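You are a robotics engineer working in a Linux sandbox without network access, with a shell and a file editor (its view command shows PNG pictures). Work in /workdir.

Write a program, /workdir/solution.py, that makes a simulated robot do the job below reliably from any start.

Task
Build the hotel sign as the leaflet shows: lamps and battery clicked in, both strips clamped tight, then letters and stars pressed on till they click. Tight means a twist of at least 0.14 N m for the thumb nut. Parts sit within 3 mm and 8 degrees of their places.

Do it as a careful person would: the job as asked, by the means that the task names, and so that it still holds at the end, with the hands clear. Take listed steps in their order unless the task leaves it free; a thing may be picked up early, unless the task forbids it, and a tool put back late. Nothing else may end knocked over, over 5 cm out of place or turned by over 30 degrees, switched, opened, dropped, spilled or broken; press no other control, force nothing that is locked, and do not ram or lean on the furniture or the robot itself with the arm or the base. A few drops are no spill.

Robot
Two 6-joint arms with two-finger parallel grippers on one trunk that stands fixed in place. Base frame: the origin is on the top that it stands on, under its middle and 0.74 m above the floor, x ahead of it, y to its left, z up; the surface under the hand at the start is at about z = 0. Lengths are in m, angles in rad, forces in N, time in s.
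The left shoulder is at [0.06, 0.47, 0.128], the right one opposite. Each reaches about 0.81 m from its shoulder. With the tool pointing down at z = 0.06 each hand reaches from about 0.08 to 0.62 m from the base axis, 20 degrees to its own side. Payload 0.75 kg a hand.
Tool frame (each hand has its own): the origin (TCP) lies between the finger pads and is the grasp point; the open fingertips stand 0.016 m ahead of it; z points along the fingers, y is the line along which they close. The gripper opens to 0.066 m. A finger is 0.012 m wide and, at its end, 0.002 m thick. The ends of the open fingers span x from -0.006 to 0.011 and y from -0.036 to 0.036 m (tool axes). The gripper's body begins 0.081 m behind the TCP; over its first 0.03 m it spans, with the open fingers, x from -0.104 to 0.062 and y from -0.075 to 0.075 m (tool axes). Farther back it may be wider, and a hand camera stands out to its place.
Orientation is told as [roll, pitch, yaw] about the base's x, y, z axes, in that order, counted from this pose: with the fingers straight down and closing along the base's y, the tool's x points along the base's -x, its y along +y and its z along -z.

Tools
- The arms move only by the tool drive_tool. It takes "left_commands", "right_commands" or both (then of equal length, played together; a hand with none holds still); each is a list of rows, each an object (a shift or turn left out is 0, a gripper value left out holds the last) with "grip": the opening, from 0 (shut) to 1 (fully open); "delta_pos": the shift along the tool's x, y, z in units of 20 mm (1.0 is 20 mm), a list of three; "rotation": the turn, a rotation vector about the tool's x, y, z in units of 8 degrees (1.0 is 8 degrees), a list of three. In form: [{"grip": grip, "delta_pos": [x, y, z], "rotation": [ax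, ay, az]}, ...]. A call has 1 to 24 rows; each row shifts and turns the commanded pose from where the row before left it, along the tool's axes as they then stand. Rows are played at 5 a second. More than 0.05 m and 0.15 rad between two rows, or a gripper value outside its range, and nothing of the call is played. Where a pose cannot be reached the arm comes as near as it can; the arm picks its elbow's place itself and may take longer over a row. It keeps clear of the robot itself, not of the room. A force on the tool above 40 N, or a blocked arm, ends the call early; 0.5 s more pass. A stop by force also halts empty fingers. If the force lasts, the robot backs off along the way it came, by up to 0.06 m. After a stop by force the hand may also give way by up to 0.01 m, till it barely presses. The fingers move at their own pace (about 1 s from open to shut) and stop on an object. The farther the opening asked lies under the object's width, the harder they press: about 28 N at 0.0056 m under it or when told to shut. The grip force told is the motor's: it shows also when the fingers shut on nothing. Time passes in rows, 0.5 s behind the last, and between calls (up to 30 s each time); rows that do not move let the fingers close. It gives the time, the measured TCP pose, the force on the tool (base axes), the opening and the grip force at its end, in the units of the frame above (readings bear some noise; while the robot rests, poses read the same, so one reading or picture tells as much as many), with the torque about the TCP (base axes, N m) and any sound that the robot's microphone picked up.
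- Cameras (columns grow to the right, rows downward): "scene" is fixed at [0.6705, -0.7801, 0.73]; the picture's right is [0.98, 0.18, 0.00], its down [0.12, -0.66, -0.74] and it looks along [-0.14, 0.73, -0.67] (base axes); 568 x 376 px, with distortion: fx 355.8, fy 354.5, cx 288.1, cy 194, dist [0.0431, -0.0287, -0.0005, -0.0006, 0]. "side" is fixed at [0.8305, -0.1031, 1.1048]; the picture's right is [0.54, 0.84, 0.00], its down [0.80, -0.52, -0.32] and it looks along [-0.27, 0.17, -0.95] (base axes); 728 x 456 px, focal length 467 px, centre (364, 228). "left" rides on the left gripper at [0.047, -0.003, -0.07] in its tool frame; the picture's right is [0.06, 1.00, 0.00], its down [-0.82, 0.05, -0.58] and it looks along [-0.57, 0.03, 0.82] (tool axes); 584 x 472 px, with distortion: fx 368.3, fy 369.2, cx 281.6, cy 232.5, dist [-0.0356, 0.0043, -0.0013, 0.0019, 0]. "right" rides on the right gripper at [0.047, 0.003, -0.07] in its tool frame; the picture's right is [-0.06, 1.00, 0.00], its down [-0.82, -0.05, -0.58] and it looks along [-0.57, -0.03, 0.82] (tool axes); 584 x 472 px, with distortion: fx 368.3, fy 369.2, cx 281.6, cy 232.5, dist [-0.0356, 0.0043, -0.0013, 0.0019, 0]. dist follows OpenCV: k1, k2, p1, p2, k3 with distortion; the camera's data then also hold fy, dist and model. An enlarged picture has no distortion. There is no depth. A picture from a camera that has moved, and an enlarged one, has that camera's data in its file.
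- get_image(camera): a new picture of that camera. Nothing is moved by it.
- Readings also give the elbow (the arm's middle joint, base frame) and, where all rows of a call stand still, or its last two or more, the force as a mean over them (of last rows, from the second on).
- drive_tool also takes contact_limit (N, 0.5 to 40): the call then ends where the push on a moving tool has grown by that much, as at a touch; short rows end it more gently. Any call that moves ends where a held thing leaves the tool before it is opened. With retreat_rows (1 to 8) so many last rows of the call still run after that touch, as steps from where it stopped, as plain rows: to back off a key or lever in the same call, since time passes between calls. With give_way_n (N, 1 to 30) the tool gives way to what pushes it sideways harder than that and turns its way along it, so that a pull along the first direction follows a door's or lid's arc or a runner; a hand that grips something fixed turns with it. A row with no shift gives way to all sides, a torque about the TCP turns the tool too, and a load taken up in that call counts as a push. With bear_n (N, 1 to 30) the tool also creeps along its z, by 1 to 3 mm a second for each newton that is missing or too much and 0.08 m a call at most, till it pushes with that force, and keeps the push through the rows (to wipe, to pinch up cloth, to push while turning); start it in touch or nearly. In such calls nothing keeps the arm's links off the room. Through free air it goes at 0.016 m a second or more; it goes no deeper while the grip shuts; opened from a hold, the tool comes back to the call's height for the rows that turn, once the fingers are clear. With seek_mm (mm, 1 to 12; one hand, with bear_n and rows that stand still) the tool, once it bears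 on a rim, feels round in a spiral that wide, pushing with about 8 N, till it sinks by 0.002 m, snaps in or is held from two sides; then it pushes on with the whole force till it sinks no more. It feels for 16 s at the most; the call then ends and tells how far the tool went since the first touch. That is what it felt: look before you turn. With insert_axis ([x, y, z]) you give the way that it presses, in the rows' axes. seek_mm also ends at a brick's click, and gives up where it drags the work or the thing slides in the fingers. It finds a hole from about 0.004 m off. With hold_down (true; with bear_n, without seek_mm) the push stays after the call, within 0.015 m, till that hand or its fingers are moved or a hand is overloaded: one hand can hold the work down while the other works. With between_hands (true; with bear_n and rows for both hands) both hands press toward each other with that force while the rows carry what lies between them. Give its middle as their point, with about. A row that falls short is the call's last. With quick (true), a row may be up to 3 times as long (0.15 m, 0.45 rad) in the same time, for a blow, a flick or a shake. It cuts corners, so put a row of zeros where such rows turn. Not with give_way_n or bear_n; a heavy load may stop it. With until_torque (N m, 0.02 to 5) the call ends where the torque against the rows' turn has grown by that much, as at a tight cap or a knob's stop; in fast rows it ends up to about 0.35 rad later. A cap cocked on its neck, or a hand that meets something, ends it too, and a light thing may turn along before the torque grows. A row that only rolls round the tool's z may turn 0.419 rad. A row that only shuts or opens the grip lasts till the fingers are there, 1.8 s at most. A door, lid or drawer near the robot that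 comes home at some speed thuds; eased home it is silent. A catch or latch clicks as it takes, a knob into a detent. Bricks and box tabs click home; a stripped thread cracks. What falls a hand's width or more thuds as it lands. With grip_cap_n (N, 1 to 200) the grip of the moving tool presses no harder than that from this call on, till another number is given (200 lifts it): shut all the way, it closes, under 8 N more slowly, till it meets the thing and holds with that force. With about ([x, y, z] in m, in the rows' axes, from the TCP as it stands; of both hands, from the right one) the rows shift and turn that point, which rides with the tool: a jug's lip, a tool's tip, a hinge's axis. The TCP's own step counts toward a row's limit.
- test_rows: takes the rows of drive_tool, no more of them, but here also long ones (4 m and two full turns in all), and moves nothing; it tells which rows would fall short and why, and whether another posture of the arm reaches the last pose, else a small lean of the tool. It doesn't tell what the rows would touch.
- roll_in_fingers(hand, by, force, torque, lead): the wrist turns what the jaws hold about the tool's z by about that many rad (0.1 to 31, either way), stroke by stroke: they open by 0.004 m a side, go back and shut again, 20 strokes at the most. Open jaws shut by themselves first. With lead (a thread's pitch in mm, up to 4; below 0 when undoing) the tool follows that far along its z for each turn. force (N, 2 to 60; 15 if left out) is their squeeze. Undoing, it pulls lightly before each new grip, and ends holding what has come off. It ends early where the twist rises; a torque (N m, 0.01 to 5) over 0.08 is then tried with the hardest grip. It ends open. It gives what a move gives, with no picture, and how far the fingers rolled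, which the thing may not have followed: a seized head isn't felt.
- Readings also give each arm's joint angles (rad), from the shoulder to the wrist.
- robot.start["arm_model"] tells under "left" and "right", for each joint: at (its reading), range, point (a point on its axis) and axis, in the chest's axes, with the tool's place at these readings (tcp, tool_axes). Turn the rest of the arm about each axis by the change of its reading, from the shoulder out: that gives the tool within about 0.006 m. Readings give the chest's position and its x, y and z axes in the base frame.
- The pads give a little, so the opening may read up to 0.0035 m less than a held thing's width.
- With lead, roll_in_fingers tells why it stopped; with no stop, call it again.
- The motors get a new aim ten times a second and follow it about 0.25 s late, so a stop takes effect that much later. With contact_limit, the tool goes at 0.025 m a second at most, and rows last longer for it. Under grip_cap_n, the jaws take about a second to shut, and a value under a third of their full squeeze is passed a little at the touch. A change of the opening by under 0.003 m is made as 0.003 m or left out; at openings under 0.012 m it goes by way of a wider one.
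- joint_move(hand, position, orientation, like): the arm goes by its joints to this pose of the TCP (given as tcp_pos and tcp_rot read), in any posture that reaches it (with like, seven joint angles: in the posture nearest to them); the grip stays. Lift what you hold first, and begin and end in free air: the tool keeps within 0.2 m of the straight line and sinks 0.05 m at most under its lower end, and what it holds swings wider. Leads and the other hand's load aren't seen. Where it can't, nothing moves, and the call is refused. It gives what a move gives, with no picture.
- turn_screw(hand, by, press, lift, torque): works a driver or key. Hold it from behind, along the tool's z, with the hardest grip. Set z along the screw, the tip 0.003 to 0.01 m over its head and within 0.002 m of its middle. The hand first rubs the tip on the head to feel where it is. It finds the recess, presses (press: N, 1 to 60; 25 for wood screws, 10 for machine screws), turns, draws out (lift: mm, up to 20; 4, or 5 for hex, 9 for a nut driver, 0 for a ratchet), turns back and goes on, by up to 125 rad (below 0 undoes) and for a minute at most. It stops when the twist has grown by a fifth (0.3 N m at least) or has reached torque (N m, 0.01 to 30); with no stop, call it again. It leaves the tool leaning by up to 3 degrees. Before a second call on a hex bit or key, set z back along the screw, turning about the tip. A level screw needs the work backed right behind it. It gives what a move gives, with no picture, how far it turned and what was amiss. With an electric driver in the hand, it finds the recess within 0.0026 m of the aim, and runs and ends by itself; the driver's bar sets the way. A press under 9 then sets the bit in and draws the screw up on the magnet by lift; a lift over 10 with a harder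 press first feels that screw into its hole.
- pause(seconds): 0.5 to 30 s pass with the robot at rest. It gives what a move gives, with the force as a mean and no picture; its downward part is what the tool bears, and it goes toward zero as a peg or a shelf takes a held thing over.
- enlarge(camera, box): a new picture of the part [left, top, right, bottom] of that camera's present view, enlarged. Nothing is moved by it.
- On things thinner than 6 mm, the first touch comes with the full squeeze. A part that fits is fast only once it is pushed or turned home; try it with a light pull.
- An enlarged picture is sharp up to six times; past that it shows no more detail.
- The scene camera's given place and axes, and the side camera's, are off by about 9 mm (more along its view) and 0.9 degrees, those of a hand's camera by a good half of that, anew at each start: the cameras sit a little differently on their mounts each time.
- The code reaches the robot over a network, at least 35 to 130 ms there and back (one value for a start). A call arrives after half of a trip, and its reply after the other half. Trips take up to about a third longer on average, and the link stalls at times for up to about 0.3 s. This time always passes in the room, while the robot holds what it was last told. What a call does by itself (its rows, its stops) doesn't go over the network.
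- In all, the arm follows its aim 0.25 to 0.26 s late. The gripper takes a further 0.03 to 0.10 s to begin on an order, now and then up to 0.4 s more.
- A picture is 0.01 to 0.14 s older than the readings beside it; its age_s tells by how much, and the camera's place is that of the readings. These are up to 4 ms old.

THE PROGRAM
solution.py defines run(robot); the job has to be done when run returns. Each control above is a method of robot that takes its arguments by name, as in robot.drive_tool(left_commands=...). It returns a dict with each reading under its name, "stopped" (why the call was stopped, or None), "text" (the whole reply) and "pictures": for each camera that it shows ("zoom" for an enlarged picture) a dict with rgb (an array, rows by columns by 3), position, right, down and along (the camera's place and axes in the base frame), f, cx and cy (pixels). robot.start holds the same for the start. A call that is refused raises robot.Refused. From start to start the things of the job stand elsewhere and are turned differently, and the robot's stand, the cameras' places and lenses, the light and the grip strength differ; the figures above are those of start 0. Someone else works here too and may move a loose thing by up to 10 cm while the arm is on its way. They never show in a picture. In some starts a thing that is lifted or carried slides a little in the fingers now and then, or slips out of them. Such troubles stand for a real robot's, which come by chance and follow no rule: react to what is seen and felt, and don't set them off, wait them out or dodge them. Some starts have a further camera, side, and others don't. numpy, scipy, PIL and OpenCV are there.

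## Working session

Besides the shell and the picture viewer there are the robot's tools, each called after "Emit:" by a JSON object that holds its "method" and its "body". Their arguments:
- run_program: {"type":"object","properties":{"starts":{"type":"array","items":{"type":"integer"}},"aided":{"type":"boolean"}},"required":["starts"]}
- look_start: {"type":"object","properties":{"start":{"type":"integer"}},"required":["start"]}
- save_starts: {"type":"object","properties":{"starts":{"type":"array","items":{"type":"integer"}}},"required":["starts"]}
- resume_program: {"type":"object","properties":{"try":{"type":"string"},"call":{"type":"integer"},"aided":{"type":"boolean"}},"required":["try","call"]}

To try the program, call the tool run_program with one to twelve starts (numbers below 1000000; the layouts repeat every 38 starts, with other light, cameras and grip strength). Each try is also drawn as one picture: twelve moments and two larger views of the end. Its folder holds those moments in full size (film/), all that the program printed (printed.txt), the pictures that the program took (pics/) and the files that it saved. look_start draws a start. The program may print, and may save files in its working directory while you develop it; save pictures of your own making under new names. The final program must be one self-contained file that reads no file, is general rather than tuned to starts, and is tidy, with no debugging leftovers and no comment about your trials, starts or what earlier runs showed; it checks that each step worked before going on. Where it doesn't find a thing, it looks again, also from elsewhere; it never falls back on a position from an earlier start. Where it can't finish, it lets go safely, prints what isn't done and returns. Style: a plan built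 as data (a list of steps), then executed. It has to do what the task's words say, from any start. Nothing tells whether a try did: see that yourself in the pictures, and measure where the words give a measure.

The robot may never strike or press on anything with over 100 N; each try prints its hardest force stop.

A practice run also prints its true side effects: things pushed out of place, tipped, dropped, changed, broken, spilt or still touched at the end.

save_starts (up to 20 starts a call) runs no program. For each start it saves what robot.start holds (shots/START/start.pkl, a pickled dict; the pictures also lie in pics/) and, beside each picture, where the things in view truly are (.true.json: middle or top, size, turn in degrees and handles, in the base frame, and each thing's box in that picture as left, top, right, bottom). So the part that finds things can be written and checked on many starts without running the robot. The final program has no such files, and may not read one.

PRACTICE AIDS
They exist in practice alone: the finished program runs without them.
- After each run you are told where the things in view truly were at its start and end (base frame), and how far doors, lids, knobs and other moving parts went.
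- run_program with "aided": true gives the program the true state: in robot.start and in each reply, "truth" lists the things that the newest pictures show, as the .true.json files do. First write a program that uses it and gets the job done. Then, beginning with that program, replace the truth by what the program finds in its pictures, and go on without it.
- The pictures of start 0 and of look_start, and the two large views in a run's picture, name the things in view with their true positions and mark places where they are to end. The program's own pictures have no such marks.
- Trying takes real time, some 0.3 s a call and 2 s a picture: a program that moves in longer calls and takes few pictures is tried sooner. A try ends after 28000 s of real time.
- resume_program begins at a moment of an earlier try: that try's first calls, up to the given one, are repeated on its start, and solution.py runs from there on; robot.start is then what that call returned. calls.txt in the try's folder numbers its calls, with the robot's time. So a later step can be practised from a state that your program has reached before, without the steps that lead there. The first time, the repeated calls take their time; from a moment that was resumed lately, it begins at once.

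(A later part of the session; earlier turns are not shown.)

```bash
cd /workdir; sed -n 1340,1700p runs/028_start8/log.txt | cut -c1-190 | head -190
```

```text
  load 0.88 K [12.9 -0.  22.8] v453
  onward 0.7 ([380, -71, 27, -100, 0], 'SEAT', 'lean', 25, 'elbow 0.77') tip [-11.1  -0.1   2.9] firm [0.]
     l jump #1319 t 1701.0 tip [386.7 -39.9  89.7] dq [ -538  -181   300  -471   -84 -4988] lag [ -2 -53   2  -4  -4  -2] F [ 12.1 -14.7   1.2] Mz -0.09 w 39.6 27.3  
  sight 0.74 rel [-21.5   0.7  59.   -6.6   7.3   0.6] K [11.2  1.3 22.9] case 0.70 [ 430.7   13.8    0.  -100.4    0.1] v454
     l glide #1321 t 1702.9 tip [382.6 -60.5  55. ] dq [ -23  -37  229  -86 -335  140] lag [ -1 -56  13 -12 -12  13] F [  9.5 -12.   -1.8] Mz -0.03 w 39.6 26.7  
  sight 0.87 rel [-0.7  2.4 25.9 -0.9  0.3  0.5] K [11.1  1.2 22.8] case 0.63 [ 429.6   13.3   -0.  -100.5    0.4] v455
     l glide #1323 t 1704.6 tip [380.6 -60.8  40.9] dq [ -5   7  40 -15 -54  36] lag [-1 -6  3 -1 -2  2] F [ 2.2 -1.1  2.7] Mz -0.05 w 39.6 26.8  
  sight 0.93 rel [-0.2 -0.4 10.3  0.1  0.  -0.1] K [11.1  1.2 22.9] case 0.58 [ 429.2   13.2    0.1 -100.3    0.1] v456
     l inch #1325 t 1706.3 tip [380.7 -60.8  38.3] dq [ 0  2  2 -2 -6  4] lag [  0 -30   1  -1  -1  -1] F [ 2.1 -2.7  0.4] Mz -0.06 w 39.6 26.9  
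  sight 0.93 rel [-0.  -0.2  9.8  0.2 -0.1 -0.1] K [11.1  1.2 22.9] case 0.58 [ 429.3   13.    -0.3 -100.2    0.1] v457
     l inch #1327 t 1708.0 tip [380.7 -60.8  38.9] dq [0 0 0 0 0 0] lag [  0 -28   1  -1  -6  -5] F [-1.1  1.3  0.1] Mz -0.01 w 39.6 26.8  
  sight 0.93 rel [-0.  -0.2  9.9  0.2 -0.2 -0.1] K [11.1  1.2 22.9] case 0.57 [ 429.3   13.1   -0.1 -100.2    0.1] v458
     l sink #1329 t 1709.8 tip [380.8 -60.7  36.2] dq [ 0  5  0  0 -3 -2] lag [ 0  2  1 -1 -3 -3] F [-5.9  7.2  6.6] Mz -0.1 w 39.6 26.8  
  sight 0.94 rel [-0.2  0.3  6.9  0.1  0.   0.1] K [11.1  1.3 22.9] case 0.56 [ 428.9   13.1   -0.1 -100.3    0.1] v459
     l bear #1331 t 1711.9 tip [379.4 -59.4  32.1] dq [-2  5  0  8  5 -7] lag [ 2  2  8  6 -1  7] F [-2.6  2.   6.5] Mz 0.17 w 39.6 27.1  
     l bear #1332 t 1714.0 tip [379.9 -59.2  31.3] dq [ -1  -5  14   0 -19   7] lag [-2 32 31 22  4 16] F [ 8.2 -9.4 23.5] Mz -0.13 w 39.6 26.9  
     l bear #1333 t 1715.4 tip [380.1 -59.1  31.9] dq [  3  -2   5 -13  -4  12] lag [ 7 43 25 33  0 10] F [ 3.4 -6.5 27.8] Mz -0.21 w 39.6 27.4  
     l bear #1334 t 1716.9 tip [379.8 -59.   31.3] dq [ 0  0  2 -2 -1  2] lag [ 6 55 22 42  1  6] F [-0.3 -1.1 31.6] Mz -0.26 w 39.6 27.3  
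     l bear #1335 t 1718.5 tip [379.9 -59.4  31.6] dq [-3 -1  0 10 -4 -7] lag [ 5 70 28 43  7 12] F [ 1.7 -3.2 36.5] Mz -0.29 w 39.6 26.8  
     l bear #1336 t 1721.2 tip [380.1 -58.7  31.7] dq [ 3  0  0 -7  4  2] lag [  0 -14  -6  -2   5   0] F [-0.9  0.4  1.5] Mz 0.08 w 39.6 27.2  
  sight 0.95 rel [-0.9 -0.7  3.5  0.4 -0.7  0.4] K [11.5  1.  22.6] case 0.54 [ 429.3   13.8   -0.1 -100.3    0.1] v460
     l grip #1338 t 1722.9 tip [382.5 -59.   32.9] dq [ 4  0  0 -7 -6  2] lag [ -4 -14  -6   5  11  -2] F [ 3.5 -3.3  2.3] Mz 0.01 w 55.4 0.1  
     l glide #1339 t 1724.3 tip [382.3 -52.2  77. ] dq [  7 -75 -16  30  79 -41] lag [  3 -44  -7   2  11  -5] F [  9.4 -10.3  -0.6] Mz 0.1 w 55.4 0.1  
  laid rel [0.6 0.5 1.1 0.2 1.2 0.2] case 0.64 [ 430.    13.7    0.1 -100.4    0.1] v461
     l glide #1341 t 1725.7 tip [383.6 -61.8  62.6] dq [-11  73 -98  30  56 -36] lag [  0   0 -20  -5   3   8] F [-8.4 10.6 -1.2] Mz 0.07 w 31.7 0.1  
  laid rel [ 0.5  0.2  1.5 -1.1  0.5 -0. ] case 0.64 [ 429.3   14.4    0.1 -100.3    0.3] v462
     l grip #1343 t 1727.6 tip [381.7 -62.9  62.1] dq [-2  3 -3 -4  5  8] lag [  2  -3 -17  -1  -2   0] F [-8.4 10.6 -0.6] Mz 0.07 w 0.0 21.5  
     l glide #1344 t 1728.6 tip [384.1 -62.6  47.3] dq [  2  16  22  -7 -40  20] lag [  4  -5   1 -10  -6   6] F [ 1.4 -2.9  3.2] Mz -0.08 w 0.0 20.7  
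     l bear #1345 t 1730.3 tip [382.8 -61.3  42.7] dq [-2  2  9  5 -5  1] lag [ 2  7 -1  8  8 -1] F [ 1.5 -1.6  9.2] Mz -0.05 w 0.0 21.1  
     l bear #1346 t 1732.1 tip [383.6 -61.1  42.5] dq [  0  -5  12  -1 -16   9] lag [ 4 32 20 22  7  2] F [ 5.4 -8.2 22.8] Mz -0.06 w 0.0 21.0  
     l bear #1347 t 1733.6 tip [383.6 -61.1  42.5] dq [0 0 0 0 0 4] lag [ 8 45 15 22  7 -1] F [-3.2  0.6 24.2] Mz -0.01 w 0.0 21.2  
     l bear #1348 t 1735.2 tip [383.  -61.4  42.5] dq [-1  0  0  0  0  0] lag [ 0 66 21 29 16 -3] F [-2.4  2.9 27.8] Mz 0.16 w 0.0 20.7  
     l bear #1349 t 1737.0 tip [383.4 -61.1  42.3] dq [ 0  0  0  3  0 -4] lag [-2 87 28 41 27 -4] F [ 3.4 -4.2 38. ] Mz 0.05 w 0.0 20.8  
     l bear #1350 t 1738.2 tip [383.9 -61.4  44. ] dq [ 1 -2 -1 -2  0  0] lag [  0 -26  -4   0   0   0] F [0.  0.5 2.6] Mz -0.03 w 0.0 0.2 stopped in row 3 (left hand): the force on the tool
     l bear #1351 t 1739.6 tip [383.4 -60.2  44.3] dq [ 2  0 -2 -3 10  0] lag [  1 -11  -6  -6   1  -3] F [-5.5  7.1  2. ] Mz 0.07 w 0.0 0.1  
     l glide #1352 t 1740.9 tip [382.6 -59.3  70.3] dq [  0 -26 -44  21  72 -35] lag [  2 -54  -1   3   5  -5] F [  8.8 -11.6   0.3] Mz -0.02 w 0.0 0.0  
     l grip #1353 t 1742.5 tip [381.8 -57.6  69.3] dq [ 0  0  0  5  9 -7] lag [  2 -54  -1  -2  -4   2] F [ 4.7 -5.9 -2.1] Mz 0.03 w 66.0 0.0  
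  laid rel [ 0.7  0.2  1.5 -0.1 -1.1  0.2] case 0.63 [ 429.5   13.8    0.  -100.3    0.2] v463
     l glide #1355 t 1744.5 tip [362.7 -75.6  64.9] dq [-47  -2  30  -2 -67 -36] lag [  0 -48   2  -6   0  -2] F [  8.3 -10.9   1.4] Mz -0.12 w 32.0 0.0  
  laid rel [ 0.8  1.1  1.4  2.5 -0.3  0. ] case 0.55 [ 429.5   13.4    0.  -100.2    0.1] v464
     l grip #1357 t 1746.5 tip [361.7 -74.8  63.8] dq [ 0 -2  5 -3 -1  1] lag [  0 -46  -3  -3   1  -3] F [  7.6 -10.3   0.1] Mz -0.1 w 0.0 21.4  
     l glide #1358 t 1747.6 tip [361.8 -75.9  45.2] dq [  0  30   7 -12 -25  18] lag [  3 -15  11  -3 -11   3] F [ 0.6 -1.4  4.7] Mz -0.12 w 0.0 20.9  
     l bear #1359 t 1749.3 tip [361.4 -75.2  42.6] dq [ 0  2  4  0 -2  2] lag [ 0  7  4 12  6 -2] F [-1.5  2.1 11.1] Mz 0.02 w 0.0 21.2  
     l bear #1360 t 1751.2 tip [361.  -75.8  43.5] dq [-2 -2  1  3 -3  3] lag [ 1 30 24 26  4  1] F [ 3.1 -6.2 22.1] Mz 0.01 w 0.0 21.4  
     l bear #1361 t 1752.6 tip [361.2 -75.9  43.4] dq [-1  0  0  4 -2  0] lag [ 0 41 23 27  7 -3] F [ 3.5 -4.1 28.6] Mz -0.09 w 0.0 21.4  
     l bear #1362 t 1754.1 tip [361.2 -75.8  42.8] dq [ 0  0  2  0 -2  0] lag [ 6 54 21 33  9 -5] F [-2.3 -0.3 28.3] Mz 0.04 w 0.0 21.0  
     l bear #1363 t 1755.7 tip [360.5 -76.1  42.6] dq [-2  0  0  3  0 -2] lag [ 0 74 30 36 14 -3] F [ 1.8 -1.4 37.7] Mz -0.04 w 0.0 21.2  
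     l bear #1364 t 1757.0 tip [363.  -76.1  44.8] dq [ 3 -2 -2  0 -3  0] lag [  0 -26  -4   0   0   0] F [0.6 1.4 0.4] Mz 0.08 w 0.0 0.4 stopped in row 3 (left hand): the force on the tool 
     l bear #1365 t 1758.4 tip [361.7 -75.4  44.4] dq [ 0  0  0 -2  7 -3] lag [  4  -9 -11  -8   7   1] F [-4.6  6.6  2. ] Mz 0.05 w 0.0 0.5  
     l glide #1366 t 1759.7 tip [360.6 -71.5  68.9] dq [  2 -33 -28  21  68 -37] lag [  2 -47 -17   3  10  -2] F [ 7.2 -9.4 -0.7] Mz -0.01 w 0.0 0.1  
     l grip #1367 t 1761.7 tip [358.8 -70.7  69.5] dq [-2 -2 -1  4 10 -3] lag [  4 -45 -16  -1   0   1] F [ 1.4 -2.1 -3.1] Mz -0.02 w 66.0 0.1  
  laid rel [ 0.7  1.3  1.1  3.  -0.1 -0.2] case 0.61 [ 429.2   14.     0.1 -100.4    0.1] v465
     l glide #1369 t 1763.5 tip [381.3 -63.3  58.2] dq [ 44  26  -2 -35 -27  71] lag [  8  -7 -20  -7   1   5] F [-8.   9.9  0.1] Mz -0.01 w 32.0 0.0  
  laid rel [ 0.4  0.3  1.7 -0.9  1.6 -0.5] case 0.64 [ 429.    14.1    0.  -100.3    0.2] v466
     l grip #1371 t 1765.3 tip [381.1 -63.8  57.1] dq [ 0  4 -3 -2  1  2] lag [  8 -11 -17  -5   0   3] F [-8.6 10.2 -0.6] Mz 0.1 w 0.0 21.3  
     l glide #1372 t 1766.4 tip [380.7 -62.9  44.5] dq [  3  10  27 -21 -33  28] lag [ 4 -7 -9  6 -2 -7] F [-0.3  0.1  5.5] Mz -0.07 w 0.0 21.5  
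     l inch #1373 t 1767.5 tip [384.  -62.7  45.9] dq [ -1   0  -7  21  -2 -12] lag [  1 -26 -17  -1  -3   2] F [-3.9  5.8 -0.5] Mz -0.07 w 0.0 21.0  
     l bear #1374 t 1769.6 tip [384.  -61.1  42.3] dq [ 0  2  6  5 -3  1] lag [ 0  7  2  8  7 -1] F [ 3.  -2.3 11.3] Mz -0.1 w 0.0 21.0  
     l bear #1375 t 1771.5 tip [383.9 -61.3  42.8] dq [  0  -5  10  -5 -12  13] lag [ 9 30 16 24  5 -2] F [ 4.6 -7.7 23.4] Mz -0.1 w 0.0 21.5  
     l bear #1376 t 1772.9 tip [383.9 -61.1  42.2] dq [ 0  0  2  0 -2 -2] lag [ 8 40 11 28  8 -4] F [ 0.7 -3.4 25.6] Mz -0.13 w 0.0 21.1  
     l bear #1377 t 1774.6 tip [382.9 -61.8  42.2] dq [-2  0  0  0  0  0] lag [ 6 57 15 34  9 -4] F [-2.9  3.4 29.1] Mz -0.07 w 0.0 21.1  
     l bear #1378 t 1776.3 tip [382.9 -61.9  41.9] dq [-2  0  0  7 -2 -4] lag [ 4 76 23 43 20 -6] F [-0.2  0.6 37.4] Mz 0.02 w 0.0 20.8  
     l bear #1379 t 1777.5 tip [384.3 -61.4  43.6] dq [ 2 -2 -2  2  2 -5] lag [  0 -26  -4   0   0   0] F [-0.5  1.2  0.3] Mz 0.04 w 0.0 0.3 stopped in row 3 (left hand): the force on the to
     l bear #1380 t 1778.9 tip [383.9 -61.8  43.9] dq [ 0  0  0 -4  0  0] lag [  4 -11  -7  -8  10   3] F [-1.   1.3  2.8] Mz -0.02 w 0.0 0.1  
     l glide #1381 t 1780.2 tip [381.9 -57.9  64.8] dq [  0 -24 -36  28  77 -40] lag [  3 -57  -8  -4   1   1] F [ 0.5 -0.3 -5. ] Mz 0.06 w 0.0 0.0  
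     l grip #1382 t 1781.8 tip [381.9 -58.2  67.3] dq [ 0 -4  0 -1  0  0] lag [  3 -53  -8  -3   1   1] F [ 1.7 -2.3 -3.4] Mz 0.05 w 66.0 0.0  
  laid rel [ 0.7  0.3  1.4  0.2 -0.6  0.3] case 0.63 [ 429.2   14.2   -0.  -100.3    0.3] v467
     l glide #1384 t 1783.8 tip [361.7 -75.4  65.8] dq [-44  -2  20  -9 -46 -26] lag [  2 -51   2 -11   0  -5] F [  8.  -11.4  -0.6] Mz -0.12 w 32.0 0.1  
  laid rel [ 0.7  1.2  1.2  3.1 -0.   0. ] case 0.55 [ 429.6   14.1    0.1 -100.3    0.1] v468
     l grip #1386 t 1785.7 tip [361.  -75.7  64.5] dq [-1  0  2 -2 -3 -9] lag [  3 -51   0  -9   3   4] F [  7.5 -10.2  -0.6] Mz -0.01 w 0.0 20.8  
     l glide #1387 t 1786.7 tip [361.2 -77.   44.8] dq [  0  30  12 -14 -33  26] lag [  8 -14   8  -7   0   4] F [ 1.6 -1.8  3.8] Mz -0.11 w 0.0 21.4  
     l inch #1388 t 1787.8 tip [361.2 -75.9  43.3] dq [ -2   0   2  12   0 -12] lag [  2 -26   6   6   9   2] F [-1.3 -0.1  3.8] Mz 0.09 w 0.0 21.2  
     l inch #1389 t 1788.9 tip [362.  -74.8  46.3] dq [ -2   0 -16  23  22 -10] lag [  2 -26  -7  -2   2  -4] F [-6.5  9.5 -1.4] Mz 0.05 w 0.0 21.1  
     l bear #1390 t 1790.7 tip [362.2 -74.1  43.5] dq [0 4 0 4 0 3] lag [ 0  5  8  7  4 -3] F [-0.3  0.1 10.2] Mz -0.07 w 0.0 21.4  
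     l bear #1391 t 1792.6 tip [361.5 -74.4  43.4] dq [ -2  -4   9   0 -10   4] lag [ 3 32 17 20  9 -1] F [ 4.  -5.7 24.4] Mz -0.03 w 0.0 21.0  
     l bear #1392 t 1794.0 tip [361.5 -74.2  42.8] dq [ 0  0  2  0 -2  0] lag [ 5 40 17 23  7 -4] F [ 0.3 -1.7 25.9] Mz -0.06 w 0.0 20.9  
     l bear #1393 t 1795.7 tip [361.8 -74.2  42.7] dq [-1  0  0  5 -2 -4] lag [ 5 56 24 24 11  0] F [-0.5  0.3 33.2] Mz -0.07 w 0.0 21.0  
     l bear #1394 t 1797.1 tip [361.8 -74.2  42.7] dq [0 0 0 0 0 0] lag [ 6 69 26 26 17  2] F [-4.4  3.9 32.2] Mz 0.04 w 0.0 21.8  
     l bear #1395 t 1798.6 tip [359.9 -75.7  44.4] dq [-4 -2 -2  1  2 -2] lag [  0 -26  -4   0   0   0] F [-2.1  3.7 41.4] Mz 0.05 w 0.3 0.6 stopped in row 5 (left hand): the force on the to
     l bear #1396 t 1800.0 tip [360.4 -75.4  44.1] dq [ 2  0  2 -5 -2  0] lag [  1 -13  -5  -5   7  -3] F [ 3.8 -5.2  5.6] Mz -0.08 w 0.0 0.1  
     l glide #1397 t 1801.3 tip [361.1 -70.7  68.3] dq [  5 -29 -35  21  75 -35] lag [ -3 -51 -11   1   4  -1] F [ 1.7 -2.6 -3.9] Mz 0.02 w 0.0 0.1  
     l grip #1398 t 1802.9 tip [361.4 -70.2  68.5] dq [ 0  0 -2  4  4 -1] lag [ -3 -51  -9  -3   0   0] F [ 1.1 -2.5 -3.5] Mz 0.01 w 65.3 0.0  
!!! TROUBLE in see_laid the L hasn't come down on its seat v469
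     l jump #1400 t 1805.9 tip [357.5  40.9 125. ] dq [   5  -28 -227  324  667 1759] lag [  3 -47 -17   3   6   3] F [-1.6  0.6 -5.3] Mz 0.02 w 65.3 0.0  
   case 0.68 [ 429.3   15.4   -0.  -100.1    0.2] err [-0.3  1.1 -1.3  0.9  1.5  2. ] v470
     l jump #1402 t 1808.5 tip [371.2 449.1 221.2] dq [ 889 -810  842   14  -67  663] lag [  3 -29   3  -1  -2   1] F [ 9.1 -1.   4.3] Mz 0.03 w 65.3 0.2  
     r jump #1403 t 1810.1 tip [ 369.2 -154.9  145.2] dq [ 729  429 -297    1 -142 -524] lag [  2   0 -17   2   0  -6] F [-4.8 -5.9 -1.5] Mz -0.01 w 32.3 0.1  
     r grip #1404 t 1811.4 tip [ 370.1 -153.9  144.9] dq [ 0  4 -5  0  0 -5] lag [  2  -4 -12   2   0  -1] F [-6.  -6.7 -2.1] Mz -0.01 w 66.0 0.1  
  shots v471
  route L [ 380  -70   28 -100    3] ('left', 'lean', 28, 'open', 55, 'tip', [-9, 0, 7], 'elbow 0.89')
     r jump #1406 t 1813.4 tip [ 372.5 -448.7  218.5] dq [-729 -440  316   -1  135  532] lag [ -6 -31   1   3   3   1] F [8.4 0.7 2.2] Mz 0.01 w 66.0 0.1  
     l jump #1407 t 1816.1 tip [382.  -36.2 116.4] dq [ -814   759  -634  -366  -467 -2386] lag [ -1  -4 -18  -7  -4  -2] F [-8.  10.2 -1.2] Mz -0.09 w 65.3 0.0  
  thing 0.95 [ 375.3  -70.8   26.5 -100.6    1.7] change [ 1.1 -4.4 -0.8 -3.2 -1.8 -0.4] v472
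     l glide #1409 t 1817.5 tip [377.1 -59.2  57.3] dq [-12 136 -37 -77 -58  32] lag [ -3  -5 -17  -8  -3   4] F [-8.  10.1 -1. ] Mz -0.08 w 65.3 0.0  
  thing 0.95 [ 376.9  -70.1   28.7 -100.7    2.2] change [-0.9  1.5  2.2 -2.1  1.7 -0.1] v473
     l grip #1411 t 1818.7 tip [377.4 -60.2  56.7] dq [ 0  2  0 -4 -5  0] lag [ -3  -7 -17  -4   2   4] F [-5.3  7.1  0.4] Mz -0.07 w 54.5 0.0  
     l glide #1412 t 1819.8 tip [378.4 -58.7  30.4] dq [  4  65 -43   4  31  -7] lag [  1  -7 -20   0   7  -2] F [-9.6 12.4 -0.6] Mz 0.07 w 54.5 0.1  
     l inch #1413 t 1820.8 tip [378.2 -60.4  36.4] dq [  0   0 -19  -2  18  -2] lag [  0 -27 -13  -5  -3  -4] F [-5.6  8.6 -1.3] Mz 0.06 w 54.5 0.0  
     l grip #1414 t 1822.6 tip [378.6 -60.6  36.5] dq [ 0  0  0  0 -2  0] lag [  0 -27 -13  -5  -1  -4] F [-0.6  0.9 -0.1] Mz -0.17 w 39.6 26.4  
     l glide #1415 t 1823.8 tip [377.2 -55.5  70.6] dq [  3 -46 -32  19  78 -35] lag [  5 -45 -17   0  13  -6] F [ 7.2 -9.3 -2.5] Mz 0.09 w 39.6 27.3  
  load 0.86 K [ 7.5  1.3 28.5] v474
  onward 1.4 ([379, -69, 27, -100, 0], 'SEAT', 'lean', 30, 'elbow 0.96') tip [-9.5  0.5  9.7] firm [0.3]
     l jump #1417 t 1825.1 tip [379.9 -38.7  99.8] dq [   5 -157  196   25 -139   58] lag [  4 -48   0   1   0   5] F [  9.4 -11.2   1. ] Mz -0.05 w 39.6 26.9  
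  sight 0.75 rel [-21.8  -2.8  62.3  -0.2   0.7   0.8] K [ 7.5  1.3 28.5] case 0.69 [ 430.    15.1   -0.  -100.7    0.2] v475
     l glide #1419 t 1827.1 tip [380.5 -57.2  62.2] dq [-22  91 -32 -21 -63  21] lag [ -4  -5 -16  -2  -4   3] F [-7.7  9.7 -0.2] Mz -0.07 w 39.6 26.9  
  sight 0.83 rel [-0.6  0.1 24.8 -1.1  0.1  0.1] K [ 7.4  1.2 28.6] case 0.66 [ 429.9   16.     0.1 -100.7    0.2] v476
     l glide #1421 t 1828.6 tip [380.2 -57.6  48.6] dq [ -4   5  37  -4 -52  22] lag [-2 -8  0 -1 -2  2] F [ 2.2 -2.5  3.3] Mz -0.07 w 39.6 26.5  
  sight 0.89 rel [-1.3 -0.9 12.3 -0.   0.3 -0.1] K [ 7.4  1.3 28.6] case 0.64 [ 430.    15.2   -0.2 -100.7    0.2] v477
     l inch #1423 t 1830.4 tip [378.8 -59.2  49.1] dq [-2  0  2 -8 -7 11] lag [  2 -26  -2   0  -6  -4] F [ 3.  -4.   0.9] Mz -0.06 w 39.6 26.7  
  sight 0.88 rel [ 0.8 -0.5 13.3  0.3 -0.5 -0.2] K [ 7.5  1.2 28.6] case 0.63 [ 429.4   15.1   -0.1 -100.9    0.1] v478
     l inch #1425 t 1832.1 tip [380.7 -59.   49. ] dq [ 0  0  1  7 -7 -4] lag [  0 -26  -3   1  -1  -5] F [ 5.  -6.   0.7] Mz -0.06 w 39.6 27.1  
  sight 0.87 rel [ 0.   0.7 12.9  0.5 -0.5 -0.1] K [ 7.5  1.3 28.6] case 0.63 [ 429.6   14.9   -0.  -100.7    0.1] v479
     l sink #1427 t 1834.0 tip [379.2 -57.7  42.1] dq [ 0  9  4 -2  0  4] lag [ 0  1 -7  3 -1 -9] F [-1.   0.   5.7] Mz -0.16 w 39.6 26.9  
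  sight 0.93 rel [-0.7 -0.9  6.4  0.1  0.3 -0.3] K [ 7.4  1.3 28.7] case 0.61 [ 429.5   15.2   -0.1 -100.8    0. ] v480
     l bear #1429 t 1836.2 tip [378.7 -57.3  37.8] dq [ 0  7  2 -2 -2 -7] lag [ 0  1  6 16  5  7] F [ 4.9 -8.2 10.4] Mz -0.03 w 39.3 27.2  
     l bear #1430 t 1837.9 tip [379.5 -58.1  35.3] dq [ -3  -2  14   4 -26   9] lag [ 2 25 12 24 12 11] F [ 5.9 -8.8 18.1] Mz -0.05 w 39.6 26.8  
     l bear #1431 t 1839.6 tip [379.3 -57.7  32.8] dq [0 4 0 1 0 7] lag [ 6 47  5 30 11  8] F [-6.8  5.7 19.2] Mz 0.17 w 39.6 26.4  
     l bear #1432 t 1841.5 tip [378.7 -57.4  30.6] dq [-2  3  0  6  0  1] lag [-3 76 22 38 22 16] F [ 4.2 -3.3 34.5] Mz -0.04 w 39.9 27.1  
     l bear #1433 t 1843.1 tip [379.8 -57.8  32.8] dq [ 2 -2 -2 -4  0  4] lag [  0 -26  -4   0   0   0] F [ 2.8 -5.1 38.8] Mz 0.0 w 39.9 26.7 stopped in row 4 (left hand): the force on the t
     l bear #1434 t 1844.5 tip [379.6 -57.5  32.5] dq [  3   0   3 -12   0   0] lag [  1 -13  -8  -1   8  -1] F [ 0.6 -0.1  2.3] Mz 0.08 w 39.9 26.9  
  sight 0.94 rel [-0.3 -0.1  2.8  0.6  1.   0. ] K [11.5  0.3 23. ] case 0.54 [ 429.5   15.3    0.1 -100.8    0. ] v481
     l grip #1436 t 1846.4 tip [379.5 -56.8  30.7] dq [ 0  2 -1  3  3 -9] lag [  1 -15  -7  -4   5   8] F [-1.2  1.6  2.2] Mz 0.11 w 55.8 0.0  
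     l glide #1437 t 1847.9 tip [377.3 -47.9  66.3] dq [  7 -64 -11  25  84 -37] lag [  4 -52 -14   3  12  -5] F [ 2.5 -4.1 -3.5] Mz 0.08 w 55.8 0.2  
  laid rel [ 0.5  0.2  1.6 -0.4  0.2  0.4] case 0.67 [ 430.1   14.7   -0.2 -100.7    0.2] v482
     l glide #1439 t 1849.9 tip [383.1 -61.1  59.7] dq [  0  48 -51 -28 -17  16] lag [  4  -6 -27  -2   9   0] F [-7.4  8.3  0.3] Mz -0.07 w 31.7 0.1  
  laid rel [ 0.6 -0.2  1.4 -1.5 -0.   0.3] case 0.62 [ 429.2   15.1    0.2 -100.9    0.3] v483
     l grip #1441 t 1851.8 tip [384.6 -60.9  59.5] dq [ 2  2 -3  0  1  0] lag [  2  -8 -24  -2   8   0] F [-8.3  9.7 -0.5] Mz 0.08 w 0.0 21.3  
     l glide #1442 t 1852.8 tip [383.7 -60.4  46. ] dq [ -2  12  23  -5 -31  14] lag [-2 -9 -4 -8  1  5] F [ 2.6 -1.5  2.4] Mz -0.1 w 0.0 21.0  
     l inch #1443 t 1853.9 tip [383.6 -62.1  45.8] dq [  0   0   5 -12 -12   9] lag [  0 -26  -9   0   6  -1] F [ 5.8 -5.8  1.1] Mz -0.07 w 0.0 21.0  
     l bear #1444 t 1855.8 tip [384.3 -61.3  43.4] dq [-1  2  2 10 -4 -5] lag [1 6 6 4 7 5] F [ 0.3  0.5 11.7] Mz -0.04 w 0.0 21.5  
     l bear #1445 t 1857.7 tip [383.9 -61.4  43.1] dq [ 1 -2  7 -9 -7 19] lag [ 6 31 12 25 14 -3] F [ 3.5 -6.  24.8] Mz -0.14 w 0.0 21.2  
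     l bear #1446 t 1859.1 tip [383.8 -61.   42.8] dq [ 0  0  0  2  2 -7] lag [ 6 39 12 26 10  0] F [-6.   4.8 21.6] Mz 0.08 w 0.0 21.4  
     l bear #1447 t 1861.0 tip [384.  -61.2  42.8] dq [-1  0  0  3 -2  0] lag [-4 63 26 39 23  2] F [ 3.7 -4.5 31.9] Mz -0.05 w 0.0 21.2  
     l bear #1448 t 1862.5 tip [383.9 -61.2  42.8] dq [0 0 0 0 0 3] lag [ 1 77 26 45 24 -2] F [ 2.1 -4.  35.9] Mz 0.0 w 0.0 21.3  
     l bear #1449 t 1863.8 tip [384.3 -61.7  44.1] dq [ 0 -1 -2  0  0 -1] lag [  0 -26  -4   0   0   0] F [-1.9  0.8 39.9] Mz 0.02 w 0.0 0.2 stopped in row 4 (left hand): the force on the to
     l bear #1450 t 1865.2 tip [383.4 -61.2  43.8] dq [  0   0   0  -1   5 -11] lag [  3 -12  -6  -7   4   6] F [-4.2  5.5  2.3] Mz 0.13 w 0.0 0.0  
     l glide #1451 t 1866.5 tip [382.8 -58.3  66.3] dq [  1 -25 -37  28  70 -38] lag [  2 -55  -6  -2   6  -5] F [ 6.  -7.1 -2.6] Mz 0.03 w 0.0 0.1  
     l grip #1452 t 1868.2 tip [382.  -57.5  67.5] dq [ 0 -3  0  1  7 -6] lag [  2 -52  -6  -3  -1   1] F [ 6.2 -7.5 -2.1] Mz -0.04 w 66.0 0.0  
  laid rel [ 0.6 -0.2  1.2 -0.6  0.   0.5] case 0.62 [ 429.7   15.    -0.  -100.9    0.2] v484
     l glide #1454 t 1870.1 tip [361.5 -74.4  68.9] dq [-47  -2   5   6 -28 -31] lag [  0 -45  13  -9 -13   0] F [ 5.6 -8.1  0.6] Mz -0.1 w 32.0 0.0  
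  laid rel [ 0.8  0.8  1.7  2.5 -0.4  0.1] case 0.57 [ 430.3   15.2    0.2 -100.8    0. ] v485
     l grip #1456 t 1872.0 tip [361.5 -74.2  67.1] dq [ 0  0  4  0 -5 -3] lag [  0 -45   9  -9  -8   3] F [ 6.5 -8.3  1. ] Mz -0.1 w 0.0 21.0  
     l glide #1457 t 1873.3 tip [360.4 -73.1  45.9] dq [  0  23  28 -14 -37  27] lag [  5 -12   3  -6  -6   3] F [ 1.4 -1.9  3. ] Mz -0.09 w 0.0 21.1  
     l inch #1458 t 1874.4 tip [361.3 -73.7  45.1] dq [-3  1  0 12 -8  0] lag [  3 -27   3  -3  -2   3] F [-0.5 -0.3  0.4] Mz 0.01 w 0.0 21.3  
     l inch #1459 t 1875.4 tip [361.8 -73.8  45.1] dq [ 0  0  0  2 -2  0] lag [  0 -26   3   6   0  -5] F [ 5.  -6.2  5.5] Mz -0.07 w 0.0 21.3  
     l bear #1460 t 1877.3 tip [361.4 -73.3  43.7] dq [-2  0  3  7 -2 -7] lag [2 8 5 6 6 7] F [ 0.2  0.1 13. ] Mz -0.07 w 0.0 21.4  
     l bear #1461 t 1878.9 tip [360.6 -73.7  43.1] dq [-2  0  2  1 -3  4] lag [ 6 26 18 16  6 11] F [ 3.5 -5.8 22.4] Mz -0.08 w 0.0 21.8  
     l bear #1462 t 1880.4 tip [360.8 -74.   43.3] dq [ 0 -1  2 -1 -4  5] lag [ 6 37 21 20  5  7] F [ 2.5 -4.4 28.3] Mz -0.1 w 0.0 21.2  
     l bear #1463 t 1881.9 tip [360.5 -73.5  42.5] dq [0 0 2 0 0 2] lag [ 8 50 18 25  7  4] F [-3.3  3.1 28.1] Mz 0.03 w 0.0 21.3  
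     l bear #1464 t 1883.5 tip [360.9 -73.7  42.6] dq [ 0  0  0  1 -2  0] lag [ 2 69 32 34 14  5] F [ 2.6 -3.2 37.1] Mz -0.08 w 0.0 21.3  
     l bear #1465 t 1884.5 tip [360.7 -74.1  44. ] dq [ 0 -2  0 -3  0  0] lag [  0 -26  -4   0   0   0] F [-1.1  0.5  1.5] Mz -0.01 w 0.3 0.2 stopped in row 2 (left hand): the force on the t
     l bear #1466 t 1886.0 tip [360.2 -74.4  44. ] dq [ 0  0  1 -4 -1  0] lag [  2 -13  -6  -1   8  -4] F [ 2.6 -3.4  5.7] Mz -0.13 w 0.0 0.7  
     l glide #1467 t 1887.4 tip [359.9 -70.9  66.4] dq [  2 -25 -38  27  75 -37] lag [  1 -55  -6  -2   2  -3] F [ 3.2 -3.7 -3.6] Mz 0.08 w 0.0 0.3  
     l grip #1468 t 1889.0 tip [360.2 -71.2  67.2] dq [ 0 -1  0  0 -2 -5] lag [  1 -54  -6  -2   4   2] F [ 3.8 -5.2 -2.8] Mz -0.08 w 66.0 0.0  
  laid rel [ 0.7  1.5  0.8  3.2 -0.3  0.2] case 0.60 [ 430.6   15.3   -0.1 -100.7    0.1] v486
     l glide #1470 t 1890.8 tip [384.1 -59.9  60.2] dq [ 54  26 -17 -42   9  63] lag [  3  -7 -17  -7   2   3] F [-9.1 11.3 -1.2] Mz 0.05 w 32.0 0.0  
  laid rel [ 0.8 -0.1  1.5 -2.  -0.6  0. ] case 0.63 [ 429.6   14.8    0.2 -100.9    0.2] v487
     l grip #1472 t 1892.7 tip [385.5 -60.7  60.2] dq [ 2  5 -9 -4  5  0] lag [  1 -12  -8  -3  -3   3] F [-9.  10.2 -0.7] Mz 0.07 w 0.0 21.2  
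     l glide #1473 t 1893.7 tip [386.4 -61.2  46.3] dq [ -2  14  22  -3 -40  16] lag [ -4 -14   8 -10  -6   4] F [ 2.3 -1.3  3.2] Mz -0.09 w 0.0 21.3  
     l inch #1474 t 1894.8 tip [383.6 -61.2  44.8] dq [  0   0   6 -13   2   1] lag [  0 -26   2  -6   5   5] F [ 1.3 -2.6  2.2] Mz 0.03 w 0.0 21.0  
     l inch #1475 t 1895.8 tip [383.4 -61.2  44.8] dq [ 0  0  0 -1  1  0] lag [  0 -26   2  -6  -9   7] F [-4.4  4.3  0.5] Mz -0.04 w 0.0 20.9  
     l inch #1476 t 1896.9 tip [384.6 -62.4  45.3] dq [  0   0   1  -2 -10   9] lag [  0 -26   1  -4  -2  -1] F [ 4.3 -6.   1.7] Mz -0.11 w 0.0 21.1  
     l bear #1477 t 1898.8 tip [384.5 -61.9  44. ] dq [-2  0  2  9 -2 -3] lag [2 8 6 5 5 3] F [-3.1  4.3 11.7] Mz 0.01 w 0.0 21.8  
     l bear #1478 t 1900.6 tip [384.2 -61.4  42.6] dq [0 2 0 1 2 5] lag [ 2 28 22 20  7  4] F [-0.5 -0.7 18.9] Mz 0.01 w 0.0 20.8  
     l bear #1479 t 1902.3 tip [384.6 -61.6  43.3] dq [ 0 -2  2  0 -4  3] lag [ 0 45 37 28  7  6] F [ 6.  -8.3 30.9] Mz -0.1 w 0.0 21.0  
     l bear #1480 t 1903.8 tip [384.9 -61.8  43.9] dq [ 0 -2  3 -1 -5  4] lag [ 5 54 30 27  8  1] F [ 5.  -8.  34.5] Mz -0.14 w 0.0 21.3  
     l bear #1481 t 1905.2 tip [384.9 -61.6  43.3] dq [ 0  0  2  0 -2 -2] lag [ 7 64 22 26  9 -1] F [-1.2 -0.2 34.2] Mz -0.18 w 0.0 21.5  
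     l bear #1482 t 1906.8 tip [385.6 -61.5  44.2] dq [ 2 -1  0 -4  0  0] lag [  0 -26  -4   0   0   0] F [-0.6 -0.8 39.5] Mz 0.03 w 0.3 0.3 stopped in row 5 (left hand): the force on the to
     l bear #1483 t 1908.2 tip [385.1 -62.   44.5] dq [ 0  0  0 -5  0  0] lag [  3 -12  -7  -2   9  -2] F [-0.7  1.1  3.9] Mz -0.03 w 0.0 0.1  
     l glide #1484 t 1909.5 tip [384.2 -60.4  68. ] dq [  0 -23 -43  26  72 -40] lag [  3 -55  -2  -1   3  -3] F [ 8.3 -9.1 -0.8] Mz -0.06 w 0.0 0.0  
     l grip #1485 t 1911.1 tip [383.7 -59.1  68.5] dq [ 0 -2  0  4  7 -7] lag [  3 -53  -2  -5  -4   4] F [ 2.7 -3.1 -2.9] Mz 0.07 w 65.7 0.0  
  laid rel [ 0.7 -0.2  1.4 -1.4 -0.6  0.1] case 0.61 [ 430.1   14.9    0.1 -100.9    0.2] v488
     l glide #1487 t 1913.2 tip [361.4 -74.   61.9] dq [-50  -2  27  12 -44 -37] lag [  1 -56  11  -6  -9   1] F [ 5.3 -7.1 -1.7] Mz 0.05 w 31.7 0.0  
  laid rel [ 0.8  0.9  1.4  2.6 -0.   0. ] case 0.53 [ 430.2   14.6    0.1 -100.7    0.2] v489
     l grip #1489 t 1915.1 tip [361.4 -74.2  60.7] dq [ 0  0  2 -2 -5  0] lag [  1 -56   9  -4  -4   1] F [  7.8 -10.8  -1.1] Mz -0.11 w 0.0 20.9  
     l glide #1490 t 1916.2 tip [360.3 -74.8  45.3] dq [  0  18  21 -19 -33  26] lag [  5 -16   8  -1  -7   1] F [ 1.7 -1.8  3.5] Mz -0.08 w 0.0 20.8  
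     l inch #1491 t 1917.2 tip [361.  -73.6  43.7] dq [-2  0  2 16 -2 -8] lag [  2 -26   6   1  -5   1] F [-2.3  3.3  2.3] Mz -0.02 w 0.0 21.4  
     l inch #1492 t 1918.3 tip [361.6 -73.9  47. ] dq [ -2   0 -14  14  14 -12] lag [  2 -26  -6  -3  -3   3] F [-3.2  5.1 -0.5] Mz -0.05 w 0.0 21.2  
     l bear #1493 t 1920.1 tip [360.9 -72.8  43. ] dq [-2  2  7  7 -5  0] lag [2 6 1 5 8 0] F [ 0.8 -0.4 10.9] Mz -0.03 w 0.0 21.0  
     l bear #1494 t 1922.0 tip [360.8 -72.7  41.7] dq [ -1  -2   9   0 -11   5] lag [ 7 28 18 16  7  6] F [ 4.8 -8.1 23.3] Mz -0.06 w 0.0 21.1  
     l bear #1495 t 1923.5 tip [360.6 -72.8  42.1] dq [ 0 -2  3 -2 -3  8] lag [ 9 39 19 16  2  2] F [ 1.8 -2.6 28.9] Mz -0.06 w 0.0 20.7  
     l bear #1496 t 1925.0 tip [360.5 -73.   42.5] dq [ 1  0  0 -5  0  4] lag [11 50 21 26  4 -6] F [-2.7 -0.1 27. ] Mz -0.11 w 0.0 20.8  
     l bear #1497 t 1926.7 tip [361.3 -72.7  42.1] dq [ -1   0   0   8  -2 -11] lag [ 1 73 26 29 16 -1] F [-0.3  1.8 37.9] Mz -0.1 w 0.0 21.3  
     l bear #1498 t 1928.0 tip [360.2 -74.2  44.3] dq [-2 -2 -2 -3  0 -1] lag [  0 -26  -4   0   0   0] F [-1.2 -1.8 39.6] Mz 0.02 w 0.3 1.0 stopped in row 4 (left hand): the force on the to
     l bear #1499 t 1929.5 tip [360.1 -73.6  44.3] dq [ 2  0  0 -5  4  1] lag [  1 -11 -10  -2   8  -4] F [-1.6  1.2  2.4] Mz -0.04 w 0.0 0.0  
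     l glide #1500 t 1930.8 tip [359.3 -70.8  65.6] dq [  1 -21 -41  24  75 -34] lag [  1 -57  -4  -1   3  -5] F [ 5.2 -7.2 -2.8] Mz -0.01 w 0.0 0.1  
     l grip #1501 t 1932.4 tip [358.9 -69.9  65.2] dq [ 0  0  0  2  5 -6] lag [  1 -57  -4  -3  -2   1] F [ 2.1 -3.3 -3.6] Mz 0.07 w 66.0 0.1  
!!! TROUBLE in see_laid the L hasn't come down on its seat v490
     l glide #1503 t 1934.0 tip [358.4 -68.2  68.1] dq [ 0 -1 -9  9 21 -8] lag [  1 -53 -17  -2   5  -5] F [-0.9  2.5 -5.4] Mz 0.09 w 66.0 0.2  
     l jump #1504 t 1936.1 tip [359.   42.9 124.6] dq [   2  -35 -215  352  637 1721] lag [  0 -50 -14   4   3   4] F [-0.6  1.3 -5.1] Mz 0.0 w 66.0 0.0  
```

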